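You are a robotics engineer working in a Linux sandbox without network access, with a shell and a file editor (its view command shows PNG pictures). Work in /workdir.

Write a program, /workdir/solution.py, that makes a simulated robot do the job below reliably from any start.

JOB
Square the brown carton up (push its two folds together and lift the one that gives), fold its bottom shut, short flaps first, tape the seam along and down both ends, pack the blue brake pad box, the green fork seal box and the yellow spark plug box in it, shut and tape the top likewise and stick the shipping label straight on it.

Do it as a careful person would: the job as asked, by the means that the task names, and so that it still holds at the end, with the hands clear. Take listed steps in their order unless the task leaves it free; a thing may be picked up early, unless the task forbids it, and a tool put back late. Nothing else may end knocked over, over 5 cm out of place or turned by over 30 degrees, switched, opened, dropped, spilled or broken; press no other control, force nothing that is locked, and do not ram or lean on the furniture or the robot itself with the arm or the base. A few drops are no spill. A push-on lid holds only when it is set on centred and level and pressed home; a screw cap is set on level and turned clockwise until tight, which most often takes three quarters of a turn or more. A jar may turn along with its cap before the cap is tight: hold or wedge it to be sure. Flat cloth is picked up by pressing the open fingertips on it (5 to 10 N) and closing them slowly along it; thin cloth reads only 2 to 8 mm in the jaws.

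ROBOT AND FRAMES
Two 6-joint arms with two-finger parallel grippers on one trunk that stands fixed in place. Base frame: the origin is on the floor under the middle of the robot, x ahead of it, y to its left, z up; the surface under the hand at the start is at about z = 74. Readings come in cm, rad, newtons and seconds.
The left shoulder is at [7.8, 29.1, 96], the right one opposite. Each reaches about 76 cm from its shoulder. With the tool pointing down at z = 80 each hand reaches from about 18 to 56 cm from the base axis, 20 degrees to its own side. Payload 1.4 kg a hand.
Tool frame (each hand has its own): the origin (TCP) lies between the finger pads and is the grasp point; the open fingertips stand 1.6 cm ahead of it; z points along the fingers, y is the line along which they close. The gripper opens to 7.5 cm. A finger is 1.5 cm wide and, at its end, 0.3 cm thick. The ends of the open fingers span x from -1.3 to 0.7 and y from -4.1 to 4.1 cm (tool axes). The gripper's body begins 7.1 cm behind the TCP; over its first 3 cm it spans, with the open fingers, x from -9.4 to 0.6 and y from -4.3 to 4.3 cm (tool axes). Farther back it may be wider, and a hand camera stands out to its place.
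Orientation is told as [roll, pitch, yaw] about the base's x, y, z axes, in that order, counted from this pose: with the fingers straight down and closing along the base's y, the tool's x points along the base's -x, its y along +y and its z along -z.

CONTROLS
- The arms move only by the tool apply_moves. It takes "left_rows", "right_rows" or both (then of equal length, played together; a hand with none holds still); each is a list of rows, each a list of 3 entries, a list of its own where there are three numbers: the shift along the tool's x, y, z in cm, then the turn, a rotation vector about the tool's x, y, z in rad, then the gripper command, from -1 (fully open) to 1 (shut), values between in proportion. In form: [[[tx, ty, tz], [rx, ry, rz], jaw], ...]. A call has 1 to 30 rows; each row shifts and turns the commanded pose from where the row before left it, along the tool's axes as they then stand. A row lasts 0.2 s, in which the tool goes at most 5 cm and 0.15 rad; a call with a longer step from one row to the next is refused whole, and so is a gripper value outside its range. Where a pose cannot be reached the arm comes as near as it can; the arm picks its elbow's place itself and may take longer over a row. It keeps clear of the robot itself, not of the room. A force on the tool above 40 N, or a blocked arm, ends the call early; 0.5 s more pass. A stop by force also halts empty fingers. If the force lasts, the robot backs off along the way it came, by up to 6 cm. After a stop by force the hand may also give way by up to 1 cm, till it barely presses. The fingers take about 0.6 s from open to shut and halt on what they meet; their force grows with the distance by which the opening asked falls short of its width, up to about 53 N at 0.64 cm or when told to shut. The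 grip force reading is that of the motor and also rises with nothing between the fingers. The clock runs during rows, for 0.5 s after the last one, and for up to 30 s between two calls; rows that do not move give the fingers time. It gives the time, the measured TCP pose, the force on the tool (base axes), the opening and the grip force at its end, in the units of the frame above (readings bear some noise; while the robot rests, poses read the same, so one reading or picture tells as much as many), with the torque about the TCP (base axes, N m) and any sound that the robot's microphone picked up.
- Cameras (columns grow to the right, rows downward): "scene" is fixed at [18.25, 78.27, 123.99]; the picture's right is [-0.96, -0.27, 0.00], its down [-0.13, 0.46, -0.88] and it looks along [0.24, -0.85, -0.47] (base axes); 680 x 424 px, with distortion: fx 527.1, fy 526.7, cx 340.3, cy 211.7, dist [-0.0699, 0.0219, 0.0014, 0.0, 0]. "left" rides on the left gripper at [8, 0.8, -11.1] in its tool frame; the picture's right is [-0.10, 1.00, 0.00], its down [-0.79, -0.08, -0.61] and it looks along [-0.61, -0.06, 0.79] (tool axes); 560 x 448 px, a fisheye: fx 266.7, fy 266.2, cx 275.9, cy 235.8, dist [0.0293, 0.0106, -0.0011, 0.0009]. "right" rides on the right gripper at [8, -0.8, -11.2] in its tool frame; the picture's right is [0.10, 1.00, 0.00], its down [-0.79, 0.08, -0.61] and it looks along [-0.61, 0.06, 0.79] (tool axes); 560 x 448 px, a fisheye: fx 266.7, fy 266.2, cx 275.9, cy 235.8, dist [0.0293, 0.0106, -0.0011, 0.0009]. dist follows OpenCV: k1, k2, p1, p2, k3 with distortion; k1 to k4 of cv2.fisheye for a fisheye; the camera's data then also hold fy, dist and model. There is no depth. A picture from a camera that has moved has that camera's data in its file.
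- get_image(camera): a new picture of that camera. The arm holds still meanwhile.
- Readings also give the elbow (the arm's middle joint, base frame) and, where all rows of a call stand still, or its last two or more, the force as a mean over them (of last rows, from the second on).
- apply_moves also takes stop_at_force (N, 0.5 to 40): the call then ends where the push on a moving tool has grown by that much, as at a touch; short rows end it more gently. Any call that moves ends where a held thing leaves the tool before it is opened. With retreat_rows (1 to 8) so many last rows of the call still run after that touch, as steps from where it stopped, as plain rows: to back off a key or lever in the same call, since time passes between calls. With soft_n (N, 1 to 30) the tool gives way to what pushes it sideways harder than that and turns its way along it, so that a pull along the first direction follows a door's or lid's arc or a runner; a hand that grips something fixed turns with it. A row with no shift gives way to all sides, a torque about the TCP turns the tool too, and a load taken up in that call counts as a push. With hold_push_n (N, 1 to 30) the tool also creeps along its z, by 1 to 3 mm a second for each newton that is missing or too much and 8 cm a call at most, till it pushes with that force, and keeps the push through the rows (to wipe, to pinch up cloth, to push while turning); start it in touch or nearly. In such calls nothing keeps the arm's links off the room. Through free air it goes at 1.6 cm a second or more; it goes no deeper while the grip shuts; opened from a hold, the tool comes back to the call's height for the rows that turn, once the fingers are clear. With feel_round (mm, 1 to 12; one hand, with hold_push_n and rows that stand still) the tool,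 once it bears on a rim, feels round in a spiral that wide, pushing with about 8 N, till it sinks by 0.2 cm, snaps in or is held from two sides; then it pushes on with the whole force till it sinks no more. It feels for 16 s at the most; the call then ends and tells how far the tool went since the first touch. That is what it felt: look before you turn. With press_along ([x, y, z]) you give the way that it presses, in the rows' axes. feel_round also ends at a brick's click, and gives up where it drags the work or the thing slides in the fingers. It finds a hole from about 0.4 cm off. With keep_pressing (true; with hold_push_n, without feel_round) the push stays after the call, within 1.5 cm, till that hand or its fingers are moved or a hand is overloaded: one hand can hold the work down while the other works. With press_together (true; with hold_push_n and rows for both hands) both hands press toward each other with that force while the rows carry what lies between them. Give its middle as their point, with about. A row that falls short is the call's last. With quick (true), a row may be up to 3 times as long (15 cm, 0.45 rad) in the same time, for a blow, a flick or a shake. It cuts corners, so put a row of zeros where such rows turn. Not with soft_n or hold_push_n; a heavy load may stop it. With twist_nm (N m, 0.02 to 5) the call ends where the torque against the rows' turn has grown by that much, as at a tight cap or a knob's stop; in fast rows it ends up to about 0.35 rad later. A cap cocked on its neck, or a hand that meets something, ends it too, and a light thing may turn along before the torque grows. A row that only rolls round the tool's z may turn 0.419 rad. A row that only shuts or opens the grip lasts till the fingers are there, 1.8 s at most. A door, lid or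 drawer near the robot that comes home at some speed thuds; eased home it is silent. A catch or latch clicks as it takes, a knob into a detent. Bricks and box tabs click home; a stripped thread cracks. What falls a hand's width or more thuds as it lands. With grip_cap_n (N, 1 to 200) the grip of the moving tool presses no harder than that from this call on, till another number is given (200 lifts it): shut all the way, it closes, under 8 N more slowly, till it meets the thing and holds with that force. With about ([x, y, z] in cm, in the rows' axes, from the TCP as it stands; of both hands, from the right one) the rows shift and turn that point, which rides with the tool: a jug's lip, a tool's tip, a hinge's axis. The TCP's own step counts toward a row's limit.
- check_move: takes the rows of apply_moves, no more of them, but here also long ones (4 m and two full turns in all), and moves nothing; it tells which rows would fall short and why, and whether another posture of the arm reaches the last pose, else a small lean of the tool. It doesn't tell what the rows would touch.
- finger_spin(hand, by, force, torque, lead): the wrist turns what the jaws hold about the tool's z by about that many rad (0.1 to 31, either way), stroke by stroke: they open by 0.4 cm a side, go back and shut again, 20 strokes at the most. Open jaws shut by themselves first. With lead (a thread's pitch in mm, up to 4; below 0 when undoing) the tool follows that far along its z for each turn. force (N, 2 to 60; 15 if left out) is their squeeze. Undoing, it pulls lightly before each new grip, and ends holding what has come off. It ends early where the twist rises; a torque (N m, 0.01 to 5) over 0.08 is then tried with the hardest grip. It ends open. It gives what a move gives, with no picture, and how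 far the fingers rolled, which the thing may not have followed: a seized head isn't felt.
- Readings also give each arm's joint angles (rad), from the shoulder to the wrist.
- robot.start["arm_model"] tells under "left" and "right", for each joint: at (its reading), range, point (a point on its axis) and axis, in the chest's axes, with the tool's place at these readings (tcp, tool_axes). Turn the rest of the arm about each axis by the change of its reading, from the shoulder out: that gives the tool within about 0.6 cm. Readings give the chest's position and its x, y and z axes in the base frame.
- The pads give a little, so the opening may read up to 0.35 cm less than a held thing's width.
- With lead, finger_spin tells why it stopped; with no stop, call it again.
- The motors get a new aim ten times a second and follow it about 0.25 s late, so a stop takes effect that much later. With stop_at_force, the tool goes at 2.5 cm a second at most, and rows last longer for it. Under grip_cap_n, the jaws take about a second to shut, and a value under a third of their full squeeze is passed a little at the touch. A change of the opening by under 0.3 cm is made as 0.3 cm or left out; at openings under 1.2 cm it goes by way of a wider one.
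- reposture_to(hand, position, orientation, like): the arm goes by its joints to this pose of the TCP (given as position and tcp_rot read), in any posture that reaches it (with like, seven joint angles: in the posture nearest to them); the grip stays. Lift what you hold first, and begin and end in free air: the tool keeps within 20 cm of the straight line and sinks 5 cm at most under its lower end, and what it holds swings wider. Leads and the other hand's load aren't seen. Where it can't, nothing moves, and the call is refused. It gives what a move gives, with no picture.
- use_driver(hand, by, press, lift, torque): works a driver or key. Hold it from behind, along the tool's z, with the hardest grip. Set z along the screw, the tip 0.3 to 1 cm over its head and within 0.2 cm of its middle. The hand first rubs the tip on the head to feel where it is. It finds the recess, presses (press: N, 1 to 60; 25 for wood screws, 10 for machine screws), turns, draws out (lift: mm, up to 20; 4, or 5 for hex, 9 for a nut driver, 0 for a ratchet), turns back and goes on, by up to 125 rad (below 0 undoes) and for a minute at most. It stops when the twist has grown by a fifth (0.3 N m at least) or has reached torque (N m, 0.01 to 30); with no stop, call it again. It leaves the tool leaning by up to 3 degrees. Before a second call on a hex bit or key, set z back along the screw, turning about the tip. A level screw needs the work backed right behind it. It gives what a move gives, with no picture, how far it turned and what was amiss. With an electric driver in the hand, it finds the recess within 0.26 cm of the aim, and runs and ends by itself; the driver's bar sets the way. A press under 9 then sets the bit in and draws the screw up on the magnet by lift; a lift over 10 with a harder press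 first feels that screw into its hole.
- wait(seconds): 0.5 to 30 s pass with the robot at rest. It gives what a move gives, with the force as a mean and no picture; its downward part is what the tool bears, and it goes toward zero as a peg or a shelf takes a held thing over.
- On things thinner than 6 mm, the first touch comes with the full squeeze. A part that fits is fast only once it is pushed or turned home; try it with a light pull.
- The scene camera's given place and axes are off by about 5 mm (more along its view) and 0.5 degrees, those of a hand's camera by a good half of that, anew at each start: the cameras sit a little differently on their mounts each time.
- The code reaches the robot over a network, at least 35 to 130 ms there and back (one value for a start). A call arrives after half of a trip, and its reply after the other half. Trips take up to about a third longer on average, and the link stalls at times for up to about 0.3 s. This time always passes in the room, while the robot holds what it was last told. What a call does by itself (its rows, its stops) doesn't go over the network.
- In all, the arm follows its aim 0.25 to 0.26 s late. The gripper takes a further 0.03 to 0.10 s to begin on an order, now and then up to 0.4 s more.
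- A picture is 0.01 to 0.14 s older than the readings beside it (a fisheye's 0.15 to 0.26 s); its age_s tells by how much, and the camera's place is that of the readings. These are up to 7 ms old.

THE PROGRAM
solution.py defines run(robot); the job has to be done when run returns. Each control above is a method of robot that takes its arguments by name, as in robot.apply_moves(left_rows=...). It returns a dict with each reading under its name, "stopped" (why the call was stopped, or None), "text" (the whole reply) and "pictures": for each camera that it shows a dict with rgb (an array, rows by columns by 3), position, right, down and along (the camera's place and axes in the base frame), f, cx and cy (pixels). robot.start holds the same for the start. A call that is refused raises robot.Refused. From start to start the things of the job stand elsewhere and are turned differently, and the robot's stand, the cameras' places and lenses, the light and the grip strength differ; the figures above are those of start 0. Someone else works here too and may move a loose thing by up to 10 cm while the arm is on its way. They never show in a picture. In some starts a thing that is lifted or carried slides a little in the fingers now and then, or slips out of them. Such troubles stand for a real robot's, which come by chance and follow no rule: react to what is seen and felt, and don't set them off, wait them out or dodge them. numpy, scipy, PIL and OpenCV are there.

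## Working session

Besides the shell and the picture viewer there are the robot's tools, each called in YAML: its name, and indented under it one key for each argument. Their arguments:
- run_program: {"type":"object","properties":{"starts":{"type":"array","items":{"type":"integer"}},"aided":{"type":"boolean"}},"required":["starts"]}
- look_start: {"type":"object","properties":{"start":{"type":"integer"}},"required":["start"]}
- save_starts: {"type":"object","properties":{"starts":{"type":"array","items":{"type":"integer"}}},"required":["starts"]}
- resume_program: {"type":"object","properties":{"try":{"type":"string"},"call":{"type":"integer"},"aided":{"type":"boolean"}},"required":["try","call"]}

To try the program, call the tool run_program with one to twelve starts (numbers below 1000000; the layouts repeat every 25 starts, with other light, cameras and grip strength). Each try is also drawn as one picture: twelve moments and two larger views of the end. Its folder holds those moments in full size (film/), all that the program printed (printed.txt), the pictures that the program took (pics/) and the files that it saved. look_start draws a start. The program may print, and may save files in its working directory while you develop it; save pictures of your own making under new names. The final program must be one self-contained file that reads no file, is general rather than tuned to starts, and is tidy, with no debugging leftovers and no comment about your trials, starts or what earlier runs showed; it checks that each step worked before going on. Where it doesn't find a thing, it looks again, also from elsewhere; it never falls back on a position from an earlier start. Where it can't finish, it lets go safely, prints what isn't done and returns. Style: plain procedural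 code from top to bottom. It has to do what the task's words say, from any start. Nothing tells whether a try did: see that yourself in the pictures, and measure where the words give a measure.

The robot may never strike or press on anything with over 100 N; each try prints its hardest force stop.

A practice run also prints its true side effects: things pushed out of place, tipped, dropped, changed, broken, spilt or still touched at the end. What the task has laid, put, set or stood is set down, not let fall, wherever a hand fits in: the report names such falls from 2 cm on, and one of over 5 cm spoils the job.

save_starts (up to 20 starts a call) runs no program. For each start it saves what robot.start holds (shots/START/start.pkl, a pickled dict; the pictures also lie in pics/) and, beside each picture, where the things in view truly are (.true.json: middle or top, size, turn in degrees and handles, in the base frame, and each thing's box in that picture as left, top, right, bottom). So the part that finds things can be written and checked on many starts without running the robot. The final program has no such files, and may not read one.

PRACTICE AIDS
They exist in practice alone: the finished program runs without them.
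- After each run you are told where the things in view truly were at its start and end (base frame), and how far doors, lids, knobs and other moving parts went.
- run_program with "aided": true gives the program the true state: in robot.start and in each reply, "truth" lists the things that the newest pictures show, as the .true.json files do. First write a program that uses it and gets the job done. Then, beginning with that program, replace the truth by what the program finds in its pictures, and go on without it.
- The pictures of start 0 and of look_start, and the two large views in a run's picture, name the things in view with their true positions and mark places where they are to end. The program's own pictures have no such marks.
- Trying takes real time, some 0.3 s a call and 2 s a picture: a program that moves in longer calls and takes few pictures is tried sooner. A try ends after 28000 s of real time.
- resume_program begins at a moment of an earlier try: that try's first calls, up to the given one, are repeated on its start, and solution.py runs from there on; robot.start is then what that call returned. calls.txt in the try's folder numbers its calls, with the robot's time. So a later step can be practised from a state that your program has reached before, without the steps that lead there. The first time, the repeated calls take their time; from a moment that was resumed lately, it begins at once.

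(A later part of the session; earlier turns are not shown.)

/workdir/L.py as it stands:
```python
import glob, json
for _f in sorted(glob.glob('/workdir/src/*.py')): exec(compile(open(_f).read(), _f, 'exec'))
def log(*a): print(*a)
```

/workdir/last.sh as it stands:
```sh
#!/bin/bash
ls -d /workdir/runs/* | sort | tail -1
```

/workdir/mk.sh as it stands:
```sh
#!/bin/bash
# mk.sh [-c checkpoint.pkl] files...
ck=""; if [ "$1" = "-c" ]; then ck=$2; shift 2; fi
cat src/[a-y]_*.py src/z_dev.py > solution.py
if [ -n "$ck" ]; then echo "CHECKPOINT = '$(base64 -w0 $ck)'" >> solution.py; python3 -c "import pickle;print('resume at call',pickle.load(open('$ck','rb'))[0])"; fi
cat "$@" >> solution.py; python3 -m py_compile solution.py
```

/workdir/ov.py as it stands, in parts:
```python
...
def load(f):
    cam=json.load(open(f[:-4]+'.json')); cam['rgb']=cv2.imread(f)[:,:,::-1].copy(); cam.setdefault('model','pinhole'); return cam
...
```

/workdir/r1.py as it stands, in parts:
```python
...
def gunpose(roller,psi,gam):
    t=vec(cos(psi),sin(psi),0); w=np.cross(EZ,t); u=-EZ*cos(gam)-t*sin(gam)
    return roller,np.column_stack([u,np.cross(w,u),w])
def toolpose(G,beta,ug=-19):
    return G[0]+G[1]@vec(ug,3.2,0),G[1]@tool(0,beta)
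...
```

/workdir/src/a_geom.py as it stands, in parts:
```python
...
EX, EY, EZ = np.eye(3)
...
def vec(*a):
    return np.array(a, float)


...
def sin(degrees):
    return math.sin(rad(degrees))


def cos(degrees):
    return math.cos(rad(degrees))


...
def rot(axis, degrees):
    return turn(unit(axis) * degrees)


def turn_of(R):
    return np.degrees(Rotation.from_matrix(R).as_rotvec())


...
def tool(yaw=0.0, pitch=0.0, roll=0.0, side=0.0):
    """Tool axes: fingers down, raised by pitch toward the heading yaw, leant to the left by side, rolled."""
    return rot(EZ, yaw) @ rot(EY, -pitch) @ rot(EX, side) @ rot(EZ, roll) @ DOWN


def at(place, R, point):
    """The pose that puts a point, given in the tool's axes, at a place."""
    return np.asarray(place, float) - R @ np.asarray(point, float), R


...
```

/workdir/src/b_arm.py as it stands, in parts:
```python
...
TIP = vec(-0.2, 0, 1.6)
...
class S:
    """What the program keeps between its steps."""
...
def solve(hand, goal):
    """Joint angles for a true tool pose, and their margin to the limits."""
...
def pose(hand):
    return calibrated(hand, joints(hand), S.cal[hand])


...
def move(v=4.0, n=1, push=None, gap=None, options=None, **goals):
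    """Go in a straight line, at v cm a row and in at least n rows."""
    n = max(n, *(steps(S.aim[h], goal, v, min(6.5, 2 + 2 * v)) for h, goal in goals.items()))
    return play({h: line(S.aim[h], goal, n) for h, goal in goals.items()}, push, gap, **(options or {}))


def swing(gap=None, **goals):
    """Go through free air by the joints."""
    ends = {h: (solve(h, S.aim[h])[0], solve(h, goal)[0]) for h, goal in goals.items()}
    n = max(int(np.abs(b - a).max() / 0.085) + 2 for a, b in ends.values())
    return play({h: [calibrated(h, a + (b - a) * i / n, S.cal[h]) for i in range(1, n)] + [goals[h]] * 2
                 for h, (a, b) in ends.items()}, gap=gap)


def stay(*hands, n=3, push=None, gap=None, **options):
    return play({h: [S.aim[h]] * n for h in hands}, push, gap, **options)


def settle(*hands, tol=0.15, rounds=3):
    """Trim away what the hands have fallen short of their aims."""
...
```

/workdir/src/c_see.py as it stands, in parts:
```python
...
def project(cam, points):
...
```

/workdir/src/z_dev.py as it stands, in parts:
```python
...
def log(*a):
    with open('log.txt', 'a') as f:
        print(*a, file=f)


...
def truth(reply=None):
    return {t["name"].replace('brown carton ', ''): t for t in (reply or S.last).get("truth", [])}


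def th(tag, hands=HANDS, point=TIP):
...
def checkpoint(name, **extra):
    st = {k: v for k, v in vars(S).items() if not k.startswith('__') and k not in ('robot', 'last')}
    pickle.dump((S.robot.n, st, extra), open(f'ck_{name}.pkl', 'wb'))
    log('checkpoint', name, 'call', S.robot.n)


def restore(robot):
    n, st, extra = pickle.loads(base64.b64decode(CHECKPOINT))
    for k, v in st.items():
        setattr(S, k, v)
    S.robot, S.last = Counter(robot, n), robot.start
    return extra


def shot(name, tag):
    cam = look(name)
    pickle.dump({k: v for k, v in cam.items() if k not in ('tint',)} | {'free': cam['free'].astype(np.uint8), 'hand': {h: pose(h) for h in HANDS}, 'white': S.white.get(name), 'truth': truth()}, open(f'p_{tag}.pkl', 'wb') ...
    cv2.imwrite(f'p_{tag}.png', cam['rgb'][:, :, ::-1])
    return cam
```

```bash
cd /workdir; cat dev/e3.py dev/e4.py dev/e5.py; cat r1.py; cat dry.py; cat mont.py; ls runs; ls runs/033_start1 runs/033_start1/film; cat start0/pics/000_scene.json | head -c 600; ls start0/pics shots/1 shots/1/pics
```

```text
def run(robot):
    begin(Counter(robot))
    flat = calibrate()
    checkpoint('cal', flat=flat)
    log(*S.cal['left'].reshape(-1, 6)); log(*S.cal['right'].reshape(-1, 6))
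    Rc = rot(EZ, flat[2])
    W = lambda x, y, z: vec(*flat[:2], TABLE) + Rc @ vec(x, y, z)
    g = 1.3
    RL, PL = Rc @ tool(0, 8, 0, -28), vec(0.6, 0.3, 1.6)
    RR, PR = Rc @ tool(0, 8, 0, 30), vec(0.6, g / 2 + 0.3, 1.6)
    PL = vec(0.6, -0.3, 1.6)
    x = -2
    zl, zr = 0.6 * sin(28), (0.6 + g) * sin(30)
    swing(left=at(W(x, 12, 12), RL, PL), right=at(W(x, -27, 12), RR, PR), gap=dict(left=0, right=g))
    move(v=2, left=at(W(x, 12, 2), RL, PL), right=at(W(x, -27, 2.5), RR, PR)); settle(*HANDS); th('above')
    move(v=0.4, left=at(W(x, 12, zl), RL, PL), right=at(W(x, -27, zr), RR, PR), push=dict(left=(0, 0, -4), right=(0, 0, -2.5))); th('down')
    log('corners', where('left', PL), where('right', PR), W(x, 11, 0))
    look('left'); look('right')
    move(v=0.3, left=at(W(x, 11, zl), RL, PL), right=at(W(x, -26, zr), RR, PR), push=dict(left=(0, -5, -4), right=(0, 5, -2.5))); th('in')
    look('left'); look('right')
    for F, z in ((12, 0.2), (18, 0.8), (22, 2.5)):
        move(n=4, left=S.aim['left'], right=at(W(x, -26, zr + z), RR, PR), push=dict(left=(0, -F, -5), right=(0, F, 0.03 * F))); a = th('F')
        if a > 5: break
    arc = lambda a: at(W(x, -11 - 15 * cos(a), zr - 0.52 + 15 * sin(a)), RR, PR)
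    move(n=4, left=S.aim['left'], right=arc(max(a, 18)), push=dict(left=(0, -8, -5), right=(0, 8, 1)))
    if th('a18') < 5:
        return
    def sweep(a0, a1, **k):
        n = int(abs(a1 - a0) / 4) + 1
        play(dict(left=[S.aim['left']], right=[arc(a) for a in np.linspace(a0, a1, n + 1)[1:]]), **k); th('a%d' % a1)
    sweep(max(a, 18), 45, push=dict(left=(0, -3, -5), right=(0, 4, 1)))
    sweep(45, 70, push=dict(left=(0, -1, -5), right=(0, 1, 0)))
    checkpoint('a70', flat=flat, zr=zr)
    look('scene')
    sweep(70, 30)

def run(robot):
    X = restore(robot); flat = X['flat']
    Rc = rot(EZ, flat[2])
    W = lambda x, y, z: vec(*flat[:2], TABLE) + Rc @ vec(x, y + 0.2, z)
    x = -1
    C = lambda a, r=15.2: W(x, -11.2 - r * cos(a), 0.5 + r * sin(a))
    g = 3.0
    def nest(a, r=15.2):
        return at(C(a, r), Rc @ tool(0, 8, 0, min(55, 90 - a / 2)), vec(-0.2, 0, 1.6 - g / 2 / math.tan(rad(a / 2))))
    move(n=8, right=nest(65), gap=dict(right=g), push=dict(right=(0, 3, -3))); th('nest')
    def sweep(a0, a1, F):
        n = int(abs(a1 - a0) / 3) + 1
        play(dict(right=[nest(a) for a in np.linspace(a0, a1, n + 1)[1:]]), push=dict(right=(0, F * cos(a1) + 2 * sin(a1), -F * sin(a1) + 2 * cos(a1)))); th('a%d' % a1, ['right'])
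    sweep(65, 78, 10)
    p, R = S.aim['left']
    move(n=3, left=(p + vec(0, 2, 3), R), push=dict(left=(0, 0, 0)))
    move(left=(p + vec(-4, 20, 22), R)); th('left')
    sweep(78, 95, 10)
    a = 95
    for b in (125, 140, 152):
        sweep(a, b, 7)
        look('scene')
        play(dict(right=[nest(t, 15.2 + 0.1 * (b - t)) for t in np.linspace(b, b - 40, 16)]), push=dict(right=(0, 0, 0))); th('back', ['right'])
        move(right=nest(b - 40, 23)); th('free', ['right'])
        S.last = S.robot.wait(seconds=10); th('wait', ['right'])
        T = truth(); a = (T.get('left wall') or T['right wall'])['now']
        flat[:2] = vec(*T['brown carton']['centre'][:2]) + (-0.2, -0.5)
        move(right=nest(a - 5, 20)); move(v=1, right=nest(a - 5)); th('nest', ['right'])
        sweep(a - 5, a + 5, 12); a += 5
        if a < 80: break

def run(robot):
    X = restore(robot); flat = X['flat']
    G = rot(EZ, -21.2); O = vec(64.4, -63.5, 76.9)
    g = lambda u, v, w=0: O + G @ vec(u, v, w)
    views = [((0, 1, 7), tool(-21, 55)), ((-10, 4, 10), tool(-21, 30)), ((-18, 4, 10), tool(-21, 10)), ((-5, -5, 4), tool(5, 50, 30)), ((-4, 10, 6), tool(-60, 40, -30)), ((-14, -4, 3), tool(15, 25, 40)), ((-14, 13, 5), tool(-60, 25, -40))]
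    for k, (p, R) in enumerate(views):
        if solve('right', (g(*p), R))[1] < 0.03:
            log('skip', k); continue
        move(right=(S.aim['right'][0] + (-3, 2, 6 if k else 0), S.aim['right'][1]))
        swing(right=(g(*p) + (-3, 2, 8), R)); move(right=(g(*p), R)); stay('right'); shot('right', f'g{k}')
    R = tool(-21.2, 20)
    move(right=(S.aim['right'][0] + (-3, 2, 8), S.aim['right'][1]))
    swing(right=(g(-19.5, 3.6, 14), R))
    move(v=2, right=(g(-19.5, 3.6, 4), R)); settle('right'); shot('right', 'pre')
    move(v=1, right=(g(-19.5, 3.6, 0), R)); settle('right'); th('at')
    stay('right', n=5, gap=dict(right=0)); stay('right'); th('grip'); log(S.last['right_grip_force'], S.last['right_wrist_torque'], truth().get('red tape gun'))
    checkpoint('gun', flat=flat)
    move(v=1, right=(g(-19.5, 3.6, 10), R)); th('up'); log(S.last['right_wrist_torque'], truth().get('red tape gun'))
    shot('right', 'held'); shot('scene', 'sheld')
    S.last = S.robot.wait(seconds=5); th('wait');  log(S.last['right_wrist_torque'], truth().get('red tape gun'))
    for d in (2, -2, 2, -2):
        move(v=0.5, right=(g(-19.5, 3.6, 10 + d), R)); th('bob', ['right']); log(S.last['right_wrist_torque'])
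from L import *
for h in HANDS: S.cal[h]=np.zeros(18)
def gunpose(roller,psi,gam):
    t=vec(cos(psi),sin(psi),0); w=np.cross(EZ,t); u=-EZ*cos(gam)-t*sin(gam)
    return roller,np.column_stack([u,np.cross(w,u),w])
def toolpose(G,beta,ug=-19):
    return G[0]+G[1]@vec(ug,3.2,0),G[1]@tool(0,beta)
if __name__=='__main__':
  for psi in (60,90,120,150,180):
    for beta in (0,20,45):
        out=[]
        for (x0,y0,zt) in ((40,-12,84.6),(40,-12,92),(45,-28,84.6),(45,-28,92)):
            t=vec(cos(psi),sin(psi),0); s=''
            for (a,dz) in ((-12.6,-5),(0,1.2),(12.6,-5)):
                ok=[g for g in range(-60,151,10) if solve('right',toolpose(gunpose(vec(x0,y0,zt+dz)+a*t,psi,g),beta))[1]>0.1]
                s+=f'{(min(ok) if ok else 999):4d}..{(max(ok) if ok else 999):<3d}'+('*' if ok and len(ok)!=(max(ok)-min(ok))//10+1 else ' ')
            out.append(s)
        print(f'{psi:3d} {beta:2d}',' |'.join(out))
"""dry.py [start]: run solution.py on an ideal kinematic stand-in, to catch typos and reach errors"""
import sys, pickle, json, runpy, os, base64, numpy as np, traceback
from scipy.spatial.transform import Rotation
os.makedirs('/tmp/dry', exist_ok=True)
G = {}
exec(compile(open('/workdir/solution.py').read(), '/workdir/solution.py', 'exec'), G)
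class Robot:
    class Refused(Exception): pass
    def __init__(s, k):
        s.start = pickle.load(open(f'/workdir/shots/{k % 25}/start.pkl', 'rb'))
        T = {}
        for c in ('scene', 'left', 'right'):
            for t in json.load(open(f'/workdir/shots/{k % 25}/pics/000_{c}.true.json'))['things']: T[t['name']] = t
        s.start['truth'] = list(T.values())
        s.r = {k: v for k, v in s.start.items() if k != 'pictures'}
        s.P = {h: G['reading'](h, s.r) for h in ('left', 'right')}
        s.P0 = dict(s.P)
        if 'CHECKPOINT' in G:
            s.P = dict(pickle.loads(base64.b64decode(G['CHECKPOINT']))[1]['cmd'])
            for h in s.P: s.put(h); s.start.update(s.r)
        s.n = 0
    def put(s, h):
        p, R = s.P[h]
        s.r[h + '_position'], s.r[h + '_tcp_rot'] = p, Rotation.from_matrix(R @ G['DOWN']).as_euler('xyz')
    def apply_moves(s, left_rows=None, right_rows=None, **k):
        s.n += 1
        for h, rows in (('left', left_rows), ('right', right_rows)):
            if rows is None: continue
            assert 1 <= len(rows) <= 30
            p, R = s.P[h]
            for t, w, j in rows:
                assert np.linalg.norm(t) <= 5 and np.linalg.norm(w) <= 0.15 and -1 <= j <= 1, (t, w, j)
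                p, R = p + R @ np.array(t), R @ Rotation.from_rotvec(w).as_matrix()
            s.P[h] = p, R; s.put(h)
            s.r[h + '_finger_gap'] = (1 - j) * 3.75
        s.r['time'] += 0.5 + 0.2 * len(left_rows or right_rows)
        s.r['text'] = ''
        return dict(s.r)
    def wait(s, seconds): return dict(s.r)
    def get_image(s, camera):
        return dict(pictures={camera: s.start['pictures'][camera]})
def fake_calibrate():
    G['swing'](**G['PARK']); T = G['truth'](); c = T.get('brown carton') or T['left top flap']
    return np.array([*c['centre'][:2], 0.0]) - (0 if 'size' in c else np.array([8.5, 3.5, 0]))
G['calibrate'] = fake_calibrate
_pose = G['pose']
G['pose'] = lambda h: G['S'].aim.get(h) or _pose(h)
os.chdir('/tmp/dry')
for k in (sys.argv[1:] or ['0']):
    if os.path.exists('log.txt'): os.remove('log.txt')
    r = Robot(int(k)); G['S'].aim.clear()
    try:
        G['run'](r); print(k, 'dry ok', r.n, 'calls', round(r.r['time']), 's')
    except Exception as e:
        tb = traceback.extract_tb(e.__traceback__)
        print(k, 'FAIL', repr(e), [(t.lineno, t.line[:130]) for t in (tb[1:3] + tb[-1:])])
        os.system('grep -A3 REACH log.txt | cut -c1-250')
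import sys,cv2,glob,numpy as np
# mont.py out cols scale files...
out,cols,sc=sys.argv[1],int(sys.argv[2]),float(sys.argv[3])
import os
if os.path.exists(out): os.remove(out)
fs=sys.argv[4:]
ims=[]
for f in fs:
    im=cv2.imread(f)
    im=cv2.resize(im,None,fx=sc,fy=sc,interpolation=cv2.INTER_CUBIC if sc>1 else cv2.INTER_AREA)
    cv2.putText(im,f.split('/')[-1][:-4],(3,14),0,0.5,(0,255,0),1)
    ims.append(im)
H=max(i.shape[0] for i in ims);W=max(i.shape[1] for i in ims)
rows=(len(ims)+cols-1)//cols
M=np.zeros((rows*H,cols*W,3),np.uint8)
for k,im in enumerate(ims):
    M[k//cols*H:k//cols*H+im.shape[0],k%cols*W:k%cols*W+im.shape[1]]=im
cv2.imwrite(out,M)
003_start3
004_start0
005_start0
006_start0
006_start1
006_start2
007_start18
008_start18
009_start18
010_start18
011_start18
012_start18
013_start18
014_start18
015_start18
016_start18
017_start18
018_start18
019_start18
020_start18
021_start9
022_start9
023_start30
023_start57
023_start9
024_start9
025_start34
025_start9
026_start9
027_start0
027_start1
028_start0
028_start1
029_start1
030_start1
031_start1
032_start1
033_start1
runs/033_start1:
calls.txt
ck_gun.pkl
film
film.png
log.txt
p_g0.pkl
p_g0.png
p_g1.pkl
p_g1.png
p_g2.pkl
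p_g2.png
p_g3.pkl
p_g3.png
p_g4.pkl
p_g4.png
p_g5.pkl
p_g5.png
p_g6.pkl
p_g6.png
p_held.pkl
p_held.png
p_pre.pkl
p_pre.png
p_sheld.pkl
p_sheld.png
pics
printed.txt
solution.py

runs/033_start1/film:
00_0s.png
01_21s.png
02_43s.png
03_55s.png
04_77s.png
05_96s.png
06_114s.png
07_139s.png
08_166s.png
09_184s.png
10_217s.png
11_231s.png
{"position": [18.25, 78.27, 123.99], "right": [-0.9633, -0.2685, 0.0], "down": [-0.1274, 0.4571, -0.8803], "along": [0.2364, -0.8479, -0.4745], "f": 527.1, "cx": 340.3, "cy": 211.7, "fy": 526.7, "dist": [-0.0699, 0.0219, 0.0014, 0.0, 0], "model": "radial", "age_s": 0.041}shots/1:
pics
start.pkl

shots/1/pics:
000_left.json
000_left.png
000_left.true.json
000_right.json
000_right.png
000_right.true.json
000_scene.json
000_scene.png
000_scene.true.json

start0/pics:
000_left.json
000_left.png
000_right.json
000_right.png
000_scene.json
000_scene.png
```

View /workdir/start0/pics/000_scene.png

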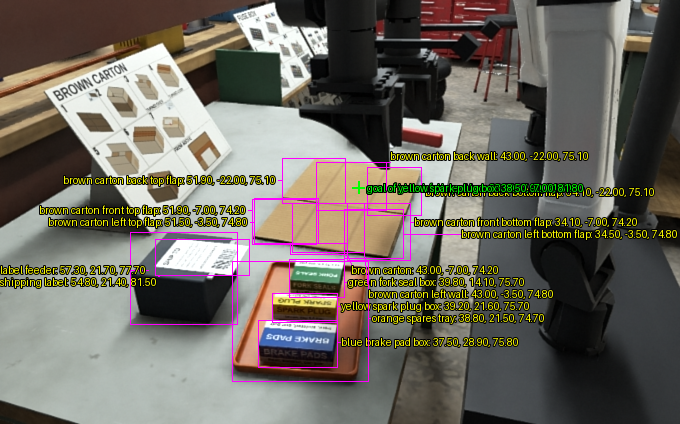

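```bash
cd /workdir; python3 mont.py v/a.png 3 0.9 runs/033_start1/p_g0.png runs/033_start1/p_g1.png runs/033_start1/p_g3.png runs/033_start1/p_g4.png runs/033_start1/p_held.png runs/033_start1/p_sheld.png; cat runs/033_start1/log.txt | tail -20; python3 -c "
import json
for t in json.load(open('shots/1/pics/000_right.true.json'))['things']: print(t)"
```

```text
at     #110 [48.0, -12.0, 74.2] -90.0 0 rw=2 L[27.9 35.8 98.8] e[0.2 0.3 0.6] F[1 0 1] g7.5 R[ 48.2 -53.4  75.5] e[ 0. -0.  0.] F[ 0 -1  1] g7.5
grip   #112 [48.0, -12.0, 74.2] -90.0 0 rw=2 L[27.9 35.8 98.8] e[0.2 0.3 0.6] F[0 0 1] g7.5 R[ 48.3 -53.5  75.4] e[ 0.1 -0.2 -0.1] F[-1  1  4] g2.2
51.8 [-0.1, 0.14, -0.02] {'name': 'red tape gun', 'centre': [53.5, -53.1, 76.9], 'size': [30.7, 12.5, 5.8], 'yaw': -22.0, 'tilt': 0, 'foot_top_z': [74.0, 79.8], 'handles': [[44.2, -51.3, 76.9]]}
checkpoint gun call 112
up     #113 [48.0, -12.0, 74.2] -90.0 0 rw=2 L[27.9 35.8 98.8] e[0.2 0.3 0.6] F[0 0 0] g7.5 R[ 46.6 -52.6  83.3] e[-1.6  0.8 -2.2] F[ 0  1 -5] g2.2
[0.0, 0.25, -0.01] {'name': 'red tape gun', 'centre': [51.8, -52.2, 84.3], 'size': [30.7, 12.5, 5.8], 'yaw': -21.0, 'tilt': 5, 'foot_top_z': [79.9, 88.7], 'handles': [[42.5, -50.4, 85.2]]}
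wait   #116 [48.0, -12.0, 74.2] -90.0 0 rw=2 L[27.9 35.8 98.8] e[0.2 0.3 0.6] F[0 1 0] g7.5 R[ 46.5 -52.5  83.4] e[-1.7  0.8 -2.1] F[ 1  0 -7] g2.2
[0.01, 0.29, 0.0] {'name': 'red tape gun', 'centre': [51.7, -52.1, 84.4], 'size': [30.7, 12.5, 5.8], 'yaw': -21.0, 'tilt': 6, 'foot_top_z': [80.0, 88.9], 'handles': [[42.4, -50.4, 85.3]]}
bob    #117 [48.0, -12.0, 74.2] -90.0 0 rw=2 R[ 46.6 -52.5  85.1] e[-1.6  0.9 -2.4] F[ 0  0 -6] g2.2
[0.05, 0.26, 0.01]
bob    #118 [48.0, -12.0, 74.2] -90.0 0 rw=2 R[ 46.6 -52.6  81.9] e[-1.6  0.8 -1.6] F[ 1  0 -3] g2.2
[0.06, 0.32, 0.02]
bob    #119 [48.0, -12.0, 74.2] -90.0 0 rw=2 R[ 46.6 -52.5  85.2] e[-1.6  0.8 -2.3] F[ 0  1 -6] g2.2
[0.05, 0.28, 0.03]
bob    #120 [48.0, -12.0, 74.2] -90.0 0 rw=2 R[ 46.5 -52.5  81.9] e[-1.7  0.9 -1.5] F[ 1 -1 -2] g2.2
[0.07, 0.34, 0.0]
{'name': 'brown carton', 'centre': [48.0, -12.0, 74.2], 'size': [22.0, 10.1, 0.4], 'yaw': -90.0, 'tilt': 0, 'foot_top_z': [74.0, 74.3]}
{'name': 'blue brake pad box', 'centre': [46.6, 25.2, 75.8], 'size': [9.5, 5.0, 2.8], 'yaw': -9.0, 'tilt': 0, 'foot_top_z': [74.4, 77.2], 'box': [425, 228, 481, 283]}
{'name': 'brown carton inside', 'top': [43.5, -12.0, 81.8], 'size': [20.8, 13.8], 'yaw': -90.0}
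{'name': 'green fork seal box', 'centre': [43.9, 10.5, 75.7], 'size': [7.5, 5.6, 2.6], 'yaw': -10.0, 'tilt': 0, 'foot_top_z': [74.4, 77.0], 'box': [367, 202, 422, 260]}
{'name': 'yellow spark plug box', 'centre': [45.8, 17.7, 75.7], 'size': [9.0, 2.6, 2.6], 'yaw': -8.0, 'tilt': 0, 'foot_top_z': [74.4, 77.0], 'box': [401, 219, 448, 273]}
{'name': 'shipping label', 'centre': [59.9, 13.0, 81.5], 'size': [7.6, 11.4, 0.0], 'yaw': -90.0, 'tilt': 0, 'foot_top_z': [81.4, 81.6]}
{'name': 'brown carton left bottom flap', 'centre': [39.5, -8.5, 74.8], 'handles': [[36.5, -10.9, 74.9]], 'moves': 'turns', 'axis': [0.0, -1.0, 0.03], 'pivot': [43.3, -8.5, 74.8], 'now': 0.0, 'shut_open': [90.0, 0.0], 'box': [219, 146, 337, 212]}
{'name': 'brown carton front bottom flap', 'centre': [39.1, -12.0, 74.2], 'handles': [[36.1, -8.4, 74.2]], 'moves': 'turns', 'axis': [0.0, 1.0, 0.0], 'pivot': [42.9, -12.0, 74.2], 'now': 0.0, 'shut_open': [90.0, 0.0], 'box': [168, 132, 337, 194]}
{'name': 'brown carton left wall', 'centre': [48.0, -8.5, 74.8], 'moves': 'turns', 'axis': [-1.0, 0.0, 0.0], 'pivot': [48.0, -16.0, 74.9], 'now': 2.0, 'shut_open': [90.0, 0.0], 'box': [216, 198, 323, 259]}
{'name': 'brown carton back bottom flap', 'centre': [39.1, -27.0, 75.1], 'handles': [[36.1, -30.6, 75.1]], 'moves': 'turns', 'axis': [0.0, -1.0, 0.0], 'pivot': [42.9, -27.0, 75.1], 'now': 0.0, 'shut_open': [90.0, 0.0], 'box': [66, 113, 221, 202]}
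{'name': 'brown carton right bottom flap', 'centre': [39.5, -30.5, 74.4], 'handles': [[36.5, -28.1, 74.4]], 'moves': 'turns', 'axis': [0.0, 1.0, -0.03], 'pivot': [43.3, -30.5, 74.4], 'now': -0.0, 'shut_open': [90.0, 0.0]}
{'name': 'brown carton back wall', 'centre': [48.0, -27.0, 75.1], 'moves': 'turns', 'axis': [-1.0, 0.0, 0.0], 'pivot': [48.0, -38.0, 74.9], 'now': 178.0, 'shut_open': [90.0, 0.0], 'box': [79, 169, 219, 251]}
{'name': 'brown carton left top flap', 'centre': [56.5, -8.5, 74.8], 'handles': [[59.5, -8.5, 74.8]], 'moves': 'turns', 'axis': [0.0, 1.0, -0.03], 'pivot': [52.7, -8.5, 74.8], 'now': 0.0, 'shut_open': [90.0, 0.0], 'box': [215, 249, 305, 289]}
{'name': 'brown carton front top flap', 'centre': [56.9, -12.0, 74.2], 'handles': [[59.9, -12.0, 74.2]], 'moves': 'turns', 'axis': [0.0, -1.0, 0.0], 'pivot': [53.1, -12.0, 74.2], 'now': 0.0, 'shut_open': [90.0, 0.0], 'box': [213, 251, 217, 277]}
{'name': 'brown carton right wall', 'centre': [48.0, -30.5, 74.4], 'moves': 'turns', 'axis': [-1.0, 0.0, 0.0], 'pivot': [48.0, -23.0, 74.3], 'now': 2.0, 'shut_open': [90.0, 0.0]}
{'name': 'brown carton back top flap', 'centre': [56.9, -27.0, 75.1], 'handles': [[59.9, -27.0, 75.1]], 'moves': 'turns', 'axis': [0.0, 1.0, 0.0], 'pivot': [53.1, -27.0, 75.1], 'now': 0.0, 'shut_open': [90.0, 0.0], 'box': [96, 231, 214, 281]}
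```

View /workdir/v/a.png

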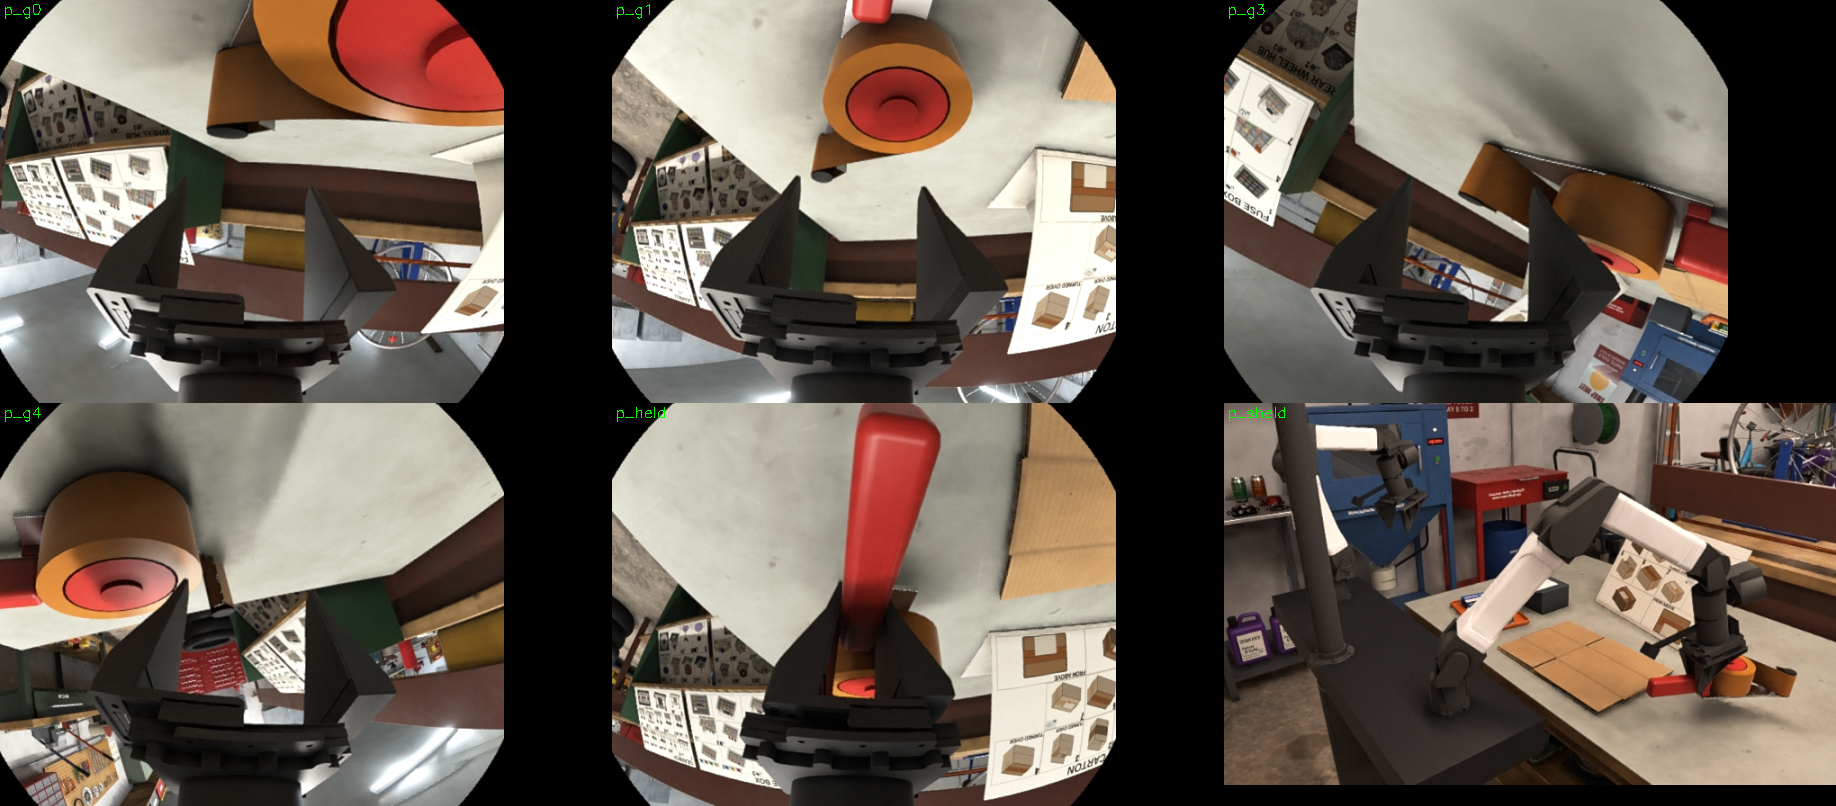

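```bash
cd /workdir; cat > r2.py <<'E'
from r1 import *
def rng(hand,roller,psi,beta,ug=-19.5,m=0.08):
    ok=[g for g in range(-90,151,5) if solve(hand,toolpose(gunpose(roller,psi,g),beta,ug))[1]>m]
    if not ok: return '      -      '
    runs=[];a=ok[0]
    for i,g in enumerate(ok):
        if i+1==len(ok) or ok[i+1]!=g+5:
            runs.append(f'{a}..{g}'); a=ok[i+1] if i+1<len(ok) else None
    return f'{",".join(runs):13s}'
if __name__=='__main__':
  for psi in (150,165,180,200,220):
    for y in (-45,-20):
      print(psi,y,' | '.join(rng('right',vec(x,y,75.5),psi,20) for x in (62,55,48,41,34)))
E
python3 r2.py
```

```text
150 -45 20..75        | 10..75        | 10..70        | 15..95        | 30..105      
150 -20 60..60        |       -       |       -       |       -       | -60..-50     
165 -45 50..75        |       -       |       -       |       -       |       -      
165 -20 5..70         | -10..60       | -25..55       | -30..45       | -40..30      
180 -45       -       |       -       |       -       |       -       |       -      
180 -20 25..80        | 10..80        | 5..70         | -5..95        | -15..100     
200 -45       -       |       -       |       -       |       -       |       -      
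200 -20       -       |       -       |       -       |       -       | 45..105      
220 -45       -       |       -       |       -       |       -       |       -      
220 -20       -       |       -       |       -       |       -       |       -      
```

```bash
cd /workdir; cp runs/033_start1/ck_gun.pkl ck_gun_1.pkl; cat > dev/e6.py <<'E'

def gunpose(roller, psi, gam):
    t = vec(cos(psi), sin(psi), 0); w = np.cross(EZ, t); u = -EZ * cos(gam) - t * sin(gam)
    return np.asarray(roller, float), np.column_stack([u, np.cross(w, u), w])

def run(robot):
    X = restore(robot); flat = X['flat']
    G = rot(EZ, -22); O = vec(53.3, -53.6, 76.9) - G @ vec(-14.07, 5.03, 0)
    p, R = pose('right')
    grip = (G.T @ (p - O), G.T @ R); log(grip[0], turn_of(grip[1].T @ tool(0, 20)))
    intool = lambda *a: grip[1].T @ (vec(*a) - grip[0])
    tp = lambda g: (g[0] + g[1] @ grip[0], g[1] @ grip[1])
    ROLLER = intool(0, 0, 0)
    known = set(truth())
    def rep(tag):
        th(tag, ['right'], ROLLER)
        for k, t in truth().items():
            if 'tape' in k or 'strip' in k: log('     ', {a: b for a, b in t.items() if a not in ('box', 'handles')})
    S.load['right'] = (4.5, intool(-13, 4.5, 0)); S.push['right'] = (np.zeros(3), ROLLER)
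    move(v=2, right=(p + vec(-3, 3, 18), R))
    psi = 171; t = vec(cos(psi), sin(psi), 0); P0 = vec(53, -24, 76.5)
    g = lambda s, z, gam: tp(gunpose(P0 + s * t + z * EZ, psi, gam))
    swing(right=g(0, 8, 35), left=at((48, -4, 85), tool(-20, 15, 0, -30), TIP), gap=dict(left=0))
    move(v=2, left=at((48, -4, 75.3), tool(-20, 15, 0, -30), TIP), right=g(0, 2, 35)); settle('right'); rep('above')
    move(v=0.4, right=g(0, 0, 35), left=S.aim['left'], push=dict(left=(0, 0, -10), right=(0, 0, -6))); rep('down')
    shot('scene', 'a'); shot('right', 'a2')
    move(v=1, right=g(10, 0, 35)); rep('run')
    shot('scene', 'b')
    checkpoint('tape', flat=flat, grip=grip)
    move(v=0.5, right=g(11, 4, 35), push=dict(right=(0, 0, 0))); rep('up')
    shot('scene', 'c')
    for gam in (15, -5, -20):
        move(v=0.5, right=g(11, 4, gam)); rep('tilt')
        shot('scene', 'd%d' % gam)
    move(v=0.5, right=g(16, 8, -20)); rep('pull')
    shot('scene', 'e')
    move(v=2, right=g(16, 14, -10)); rep('pull')
    shot('scene', 'f')
E
./mk.sh -c ck_gun_1.pkl dev/e6.py; python3 dry.py 1
```

```text
resume at call 112
REACH right ((array([-0.24,  1.  ,  1.01,  1.67,  0.37,  1.43]), np.float64(-0.13182645173907015)), (array([ 51.86, -23.82,  97.79]), array([[ 0.36,  0.93,  0.04],
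       [ 0.29, -0.15,  0.95],
       [ 0.89, -0.33, -0.32]])))
1 FAIL Trouble("a place is out of the right hand's reach") [(758, "move(v=0.5, right=g(11, 4, gam)); rep('tilt')"), (324, 'return play({h: line(S.aim[h], goal, n) for h, goal in goals.items()}, push, gap, **(options or {}))'), (271, 'raise Trouble(f"a place is out of the {hand} hand\'s reach")')]
```

```bash
cd /workdir; cat > r3.py <<'E'
from r2 import *
for z in (76.5,80.5,84):
  for psi in (158,163,168):
    for y in (-24,-20):
      print(z,psi,y,' | '.join(rng('right',vec(x,y,z),psi,20,m=0.03) for x in (62,55,48,41,34)))
E
python3 r3.py
```

```text
76.5 158 -24 15..70        | -15..60       | -25..55       | -35..45       | -40..35      
76.5 158 -20 40..65        | 40..60        | 40..50        | -45..40       | -50..25      
76.5 163 -24 5..70         | -10..65       | -20..60       | -25..50       | -30..100     
76.5 163 -20 0..70         | -15..60       | -25..55       | -35..45       | -45..35      
76.5 168 -24 10..75        | 0..70         | -10..65       | -15..75       | -25..105     
76.5 168 -20 5..75         | -5..65        | -20..60       | -25..50       | -35..40      
80.5 158 -24 15..75        | -15..65       | -25..60       | -30..45       | -35..45      
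80.5 158 -20 40..70        | 40..65        | 40..60        | -40..45       | -45..35      
80.5 163 -24 5..75         | -5..70        | -15..65       | -20..55       | -25..100     
80.5 163 -20 0..75         | -10..65       | -25..60       | -35..45       | -40..40      
80.5 168 -24 10..80        | 0..75         | -5..70        | -10..70       | -15..105     
80.5 168 -20 10..75        | -5..70        | -15..65       | -25..55       | -30..45      
84 158 -24 15..75        | -10..70       | -20..65       | -25..50       | -30..50      
84 158 -20 40..75        | 40..70        | 40..65        | -40..50       | -45..40      
84 163 -24 10..80        | -5..75        | -10..70       | -15..60       | -15..100     
84 163 -20 5..80         | -10..70       | -20..65       | -30..50       | -35..45      
84 168 -24 15..80        | 5..75         | -5..75        | -5..70        | -5..105      
84 168 -20 10..80        | -5..75        | -15..70       | -20..55       | -25..55      
```

```bash
cd /workdir; sed -i 's/psi = 171; /psi = 163; /; s/P0 = vec(53, -24, 76.5)/P0 = vec(54, -24, 76.5)/' dev/e6.py; ./mk.sh -c ck_gun_1.pkl dev/e6.py; python3 dry.py 1
```

```text
resume at call 112
1 dry ok 11 calls 30 s
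```

resume_program:
  try: "033_start1"
  call: 112
  aided: true

```text
start 1: the program ran to its end; ended at 248 s after 21 calls; force stops 0; side effects: pc carton left is still touched; pc gun is still touched; picture: runs/034_start1/film.png
truly, at the start (base frame, cm): brown carton middle [48.0, -12.0, 74.2], turned -90.0 degrees; blue brake pad box middle [46.6, 25.2, 75.8], turned -9.0 degrees; brown carton inside top [43.5, -12.0, 81.8], turned -90.0 degrees; green fork seal box middle [43.9, 10.5, 75.7], turned -10.0 degrees; yellow spark plug box middle [45.8, 17.7, 75.7], turned -8.0 degrees; shipping label middle [59.9, 13.0, 81.5], turned -90.0 degrees; brown carton left bottom flap middle [39.5, -8.5, 74.8], turned to 0.0 degrees (shut 90.0, open 0.0); brown carton front bottom flap middle [39.1, -12.0, 74.2], turned to 0.0 degrees (shut 90.0, open 0.0); brown carton left wall middle [48.0, -8.5, 74.8], turned to 2.0 degrees (shut 90.0, open 0.0); brown carton back bottom flap middle [39.1, -27.0, 75.1], turned to 0.0 degrees (shut 90.0, open 0.0); brown carton right bottom flap middle [39.5, -30.5, 74.4], turned to -0.0 degrees (shut 90.0, open 0.0); brown carton back wall middle [48.0, -27.0, 75.1], turned to 178.0 degrees (shut 90.0, open 0.0); brown carton left top flap middle [56.5, -8.5, 74.8], turned to 0.0 degrees (shut 90.0, open 0.0); brown carton front top flap middle [56.9, -12.0, 74.2], turned to 0.0 degrees (shut 90.0, open 0.0); brown carton right wall middle [48.0, -30.5, 74.4], turned to 2.0 degrees (shut 90.0, open 0.0); brown carton back top flap middle [56.9, -27.0, 75.1], turned to 0.0 degrees (shut 90.0, open 0.0)
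truly, at the end (base frame, cm): brown carton middle [48.0, -12.0, 74.2], turned -90.0 degrees; blue brake pad box middle [46.6, 25.2, 75.8], turned -9.0 degrees; brown carton inside top [43.5, -12.0, 81.8], turned -90.0 degrees; green fork seal box middle [43.9, 10.5, 75.7], turned -10.0 degrees; yellow spark plug box middle [45.8, 17.7, 75.7], turned -8.0 degrees; shipping label middle [59.9, 13.0, 81.5], turned -90.0 degrees; brown carton left wall middle [48.0, -8.5, 74.8], turned to 2.0 degrees (shut 90.0, open 0.0); red tape gun middle [46.0, -20.6, 104.3], turned 157.0 degrees; brown carton left bottom flap middle [39.5, -8.5, 74.8], turned to 0.0 degrees (shut 90.0, open 0.0); brown carton left top flap middle [56.5, -8.5, 74.8], turned to 0.0 degrees (shut 90.0, open 0.0); brown carton front bottom flap middle [39.1, -12.0, 74.2], turned to 0.1 degrees (shut 90.0, open 0.0); brown carton front top flap middle [56.9, -12.0, 74.2], turned to 0.1 degrees (shut 90.0, open 0.0); orange spares tray middle [45.4, 17.8, 74.7], turned -99.0 degrees; label feeder middle [62.5, 13.0, 77.7], turned -90.0 degrees; brown carton back wall middle [48.0, -27.0, 75.1], turned to 178.0 degrees (shut 90.0, open 0.0); brown carton back bottom flap middle [39.1, -27.0, 75.1], turned to 0.0 degrees (shut 90.0, open 0.0)
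truly, parts that move: brown carton left bottom flap turns from 90 (shut) to 0 (open) degrees: 0 at the start, 0 to 0 on the way, 0 at the end; brown carton front bottom flap turns from 90 (shut) to 0 (open) degrees: 0 at the start, 0 to 0.1 on the way, 0.1 at the end; brown carton left wall turns from 90 (shut) to 0 (open) degrees: 2 at the start, 2 to 2 on the way, 2 at the end; brown carton back bottom flap turns from 90 (shut) to 0 (open) degrees: 0 at the start, 0 to 0 on the way, 0 at the end; brown carton right bottom flap turns from 90 (shut) to 0 (open) degrees: -0 at the start, -0 to -0 on the way, -0 at the end; brown carton back wall turns from 90 (shut) to 0 (open) degrees: 178 at the start, 178 to 178 on the way, 178 at the end; brown carton left top flap turns from 90 (shut) to 0 (open) degrees: 0 at the start, 0 to 0 on the way, 0 at the end; brown carton front top flap turns from 90 (shut) to 0 (open) degrees: 0 at the start, 0 to 0.1 on the way, 0.1 at the end
```

```bash
cd /workdir; d=$(./last.sh); cat $d/log.txt; cat > crop.py <<'E'
import sys,cv2,os,numpy as np,pickle
from L import *
# crop.py out cols scale x,y,z halfpx files(pkl)...
out,cols,sc=sys.argv[1],int(sys.argv[2]),float(sys.argv[3]); P=vec(*map(float,sys.argv[4].split(','))); h=int(sys.argv[5])
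if os.path.exists(out): os.remove(out)
ims=[]
for f in sys.argv[6:]:
    cam=pickle.load(open(f,'rb')); u,v=project(cam,P)[0]
    im=cv2.getRectSubPix(np.ascontiguousarray(cam['rgb'][:,:,::-1]),(2*h,2*h),(float(u),float(v)))
    im=cv2.resize(im,None,fx=sc,fy=sc,interpolation=cv2.INTER_CUBIC)
    cv2.putText(im,f.split('/')[-1][2:-4],(3,14),0,0.5,(0,255,0),1); ims.append(im)
H,W=ims[0].shape[:2]; M=np.zeros(((len(ims)+cols-1)//cols*H,cols*W,3),np.uint8)
for k,im in enumerate(ims): M[k//cols*H:k//cols*H+H,k%cols*W:k%cols*W+W]=im
cv2.imwrite(out,M)
E
python3 crop.py v/a.png 4 2.6 47,-22,80 65 $d/p_{a,b,c,d15,d-5,d-20,e,f}.pkl
```

```text
[-19.49   3.19  -0.09] [0.39 0.48 0.88]
above  #116 [48.0, -12.0, 74.2] -90.0 0 lw=2 R[ 53.8 -24.   78.4] e[-0.2  0.  -0.1] F[-3  2 -4] g2.2
      {'name': 'red tape gun', 'centre': [50.4, -22.3, 93.2], 'size': [30.7, 12.5, 5.8], 'yaw': -16.0, 'tilt': 91, 'foot_top_z': [77.0, 109.3]}
down   #117 [48.0, -12.0, 74.2] -90.0 0 lw=2 R[ 53.6 -23.9  76.3] e[-0.4  0.1 -0.2] F[-2  1  3] g2.2
      {'name': 'red tape gun', 'centre': [50.1, -22.2, 91.0], 'size': [30.7, 12.5, 5.8], 'yaw': -16.0, 'tilt': 90, 'foot_top_z': [74.8, 107.1]}
run    #120 [48.0, -12.0, 74.2] -90.0 0 lw=2 R[ 44.5 -21.3  76.4] e[ 0.1 -0.3 -0.1] F[ 1 -3  0] g2.2
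      {'name': 'red tape gun', 'centre': [40.9, -19.4, 90.9], 'size': [30.7, 12.5, 5.8], 'yaw': -18.0, 'tilt': 90, 'foot_top_z': [74.8, 107.0]}
checkpoint tape call 121
up     #122 [48.0, -12.0, 74.2] -90.0 0 lw=2 R[ 43.3 -21.1  80. ] e[-0.2 -0.4 -0.5] F[ 0  0 -7] g2.2
      {'name': 'red tape gun', 'centre': [40.2, -19.2, 94.7], 'size': [30.7, 12.5, 5.8], 'yaw': -19.0, 'tilt': 90, 'foot_top_z': [78.5, 110.9]}
tilt   #124 [48.0, -12.0, 74.2] -90.0 0 lw=2 R[ 43.3 -20.8  80.4] e[-0.1 -0.1 -0.1] F[-4  3 -4] g2.2
      {'name': 'red tape gun', 'centre': [44.9, -20.6, 95.7], 'size': [30.7, 12.5, 5.8], 'yaw': -16.0, 'tilt': 91, 'foot_top_z': [79.2, 112.2]}
tilt   #126 [48.0, -12.0, 74.2] -90.0 0 lw=2 R[ 43.5 -21.1  80.4] e[ 0.1 -0.3 -0.1] F[-4  3 -4] g2.2
      {'name': 'red tape gun', 'centre': [49.8, -22.1, 94.5], 'size': [30.7, 12.5, 5.8], 'yaw': 164.0, 'tilt': 90, 'foot_top_z': [78.8, 110.2]}
tilt   #128 [48.0, -12.0, 74.2] -90.0 0 lw=2 R[ 43.4 -21.   80.4] e[-0.1 -0.2 -0.1] F[-5  3 -4] g2.2
      {'name': 'red tape gun', 'centre': [52.9, -23.1, 92.4], 'size': [30.7, 12.5, 5.8], 'yaw': 163.0, 'tilt': 90, 'foot_top_z': [75.8, 108.9]}
pull   #130 [48.0, -12.0, 74.2] -90.0 0 lw=2 R[ 38.8 -19.2  84.2] e[ 0.1  0.1 -0.3] F[ 4 -3 -4] g2.2
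      {'name': 'red tape gun', 'centre': [48.3, -21.4, 96.1], 'size': [30.7, 12.5, 5.8], 'yaw': 162.0, 'tilt': 90, 'foot_top_z': [79.6, 112.7]}
pull   #132 [48.0, -12.0, 74.2] -90.0 0 lw=2 R[ 38.8 -19.   90.8] e[0.1 0.4 0.3] F[ 3 -2 -3] g2.2
      {'name': 'red tape gun', 'centre': [46.0, -20.7, 104.3], 'size': [30.7, 12.5, 5.8], 'yaw': 156.0, 'tilt': 91, 'foot_top_z': [88.1, 120.5]}
```

View /workdir/v/a.png

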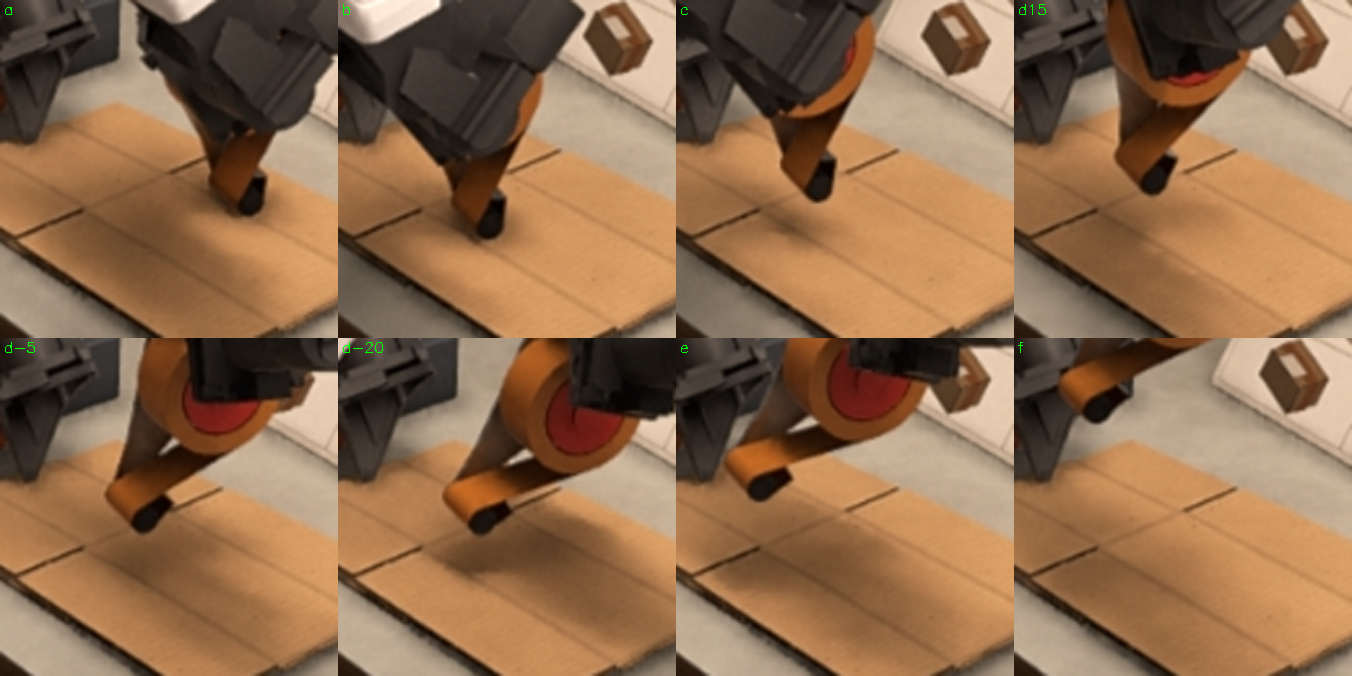

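```bash
cd /workdir; cp runs/034_start1/ck_tape.pkl ck_tape_1.pkl; cat > dev/e7.py <<'E'

def gunpose(roller, psi, gam):
    t = vec(cos(psi), sin(psi), 0); w = np.cross(EZ, t); u = -EZ * cos(gam) - t * sin(gam)
    return np.asarray(roller, float), np.column_stack([u, np.cross(w, u), w])

def run(robot):
    X = restore(robot); flat = X['flat']; grip = X['grip']
    intool = lambda *a: grip[1].T @ (vec(*a) - grip[0])
    tp = lambda g: (g[0] + g[1] @ grip[0], g[1] @ grip[1])
    ROLLER = intool(0, 0, 0)
    def rep(tag):
        th(tag, ['right'], ROLLER)
        for k, t in truth().items():
            if ('tape' in k or 'strip' in k) and 'gun' not in k: log('     ', {a: b for a, b in t.items() if a not in ('box', 'handles')})
    psi = 163; t = vec(cos(psi), sin(psi), 0); P0 = vec(54, -24, 76.4)
    g = lambda s, z, gam: tp(gunpose(P0 + s * t + z * EZ, psi, gam))
    for k, (gam, F) in enumerate(((35, 18), (55, 15), (5, 15), (-20, 12))):
        s0 = 2 if gam > 0 else 8
        move(v=1, right=g(10, 2, 35) if k == 0 else (S.aim['right'][0] + 2 * EZ, S.aim['right'][1]), push=dict(right=(0, 0, 0)))
        move(v=1, right=g(s0, 2, gam)); settle('right')
        move(v=0.4, right=g(s0, 0, gam), push=dict(right=(0, 0, -F))); stay('right', n=8); rep('down')
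        move(v=0.6, right=g(s0 + 8, 0, gam)); rep('run')
        shot('scene', 'b%d' % k)
E
./mk.sh -c ck_tape_1.pkl dev/e7.py; python3 dry.py 1
```

```text
resume at call 121
1 dry ok 20 calls 45 s
```

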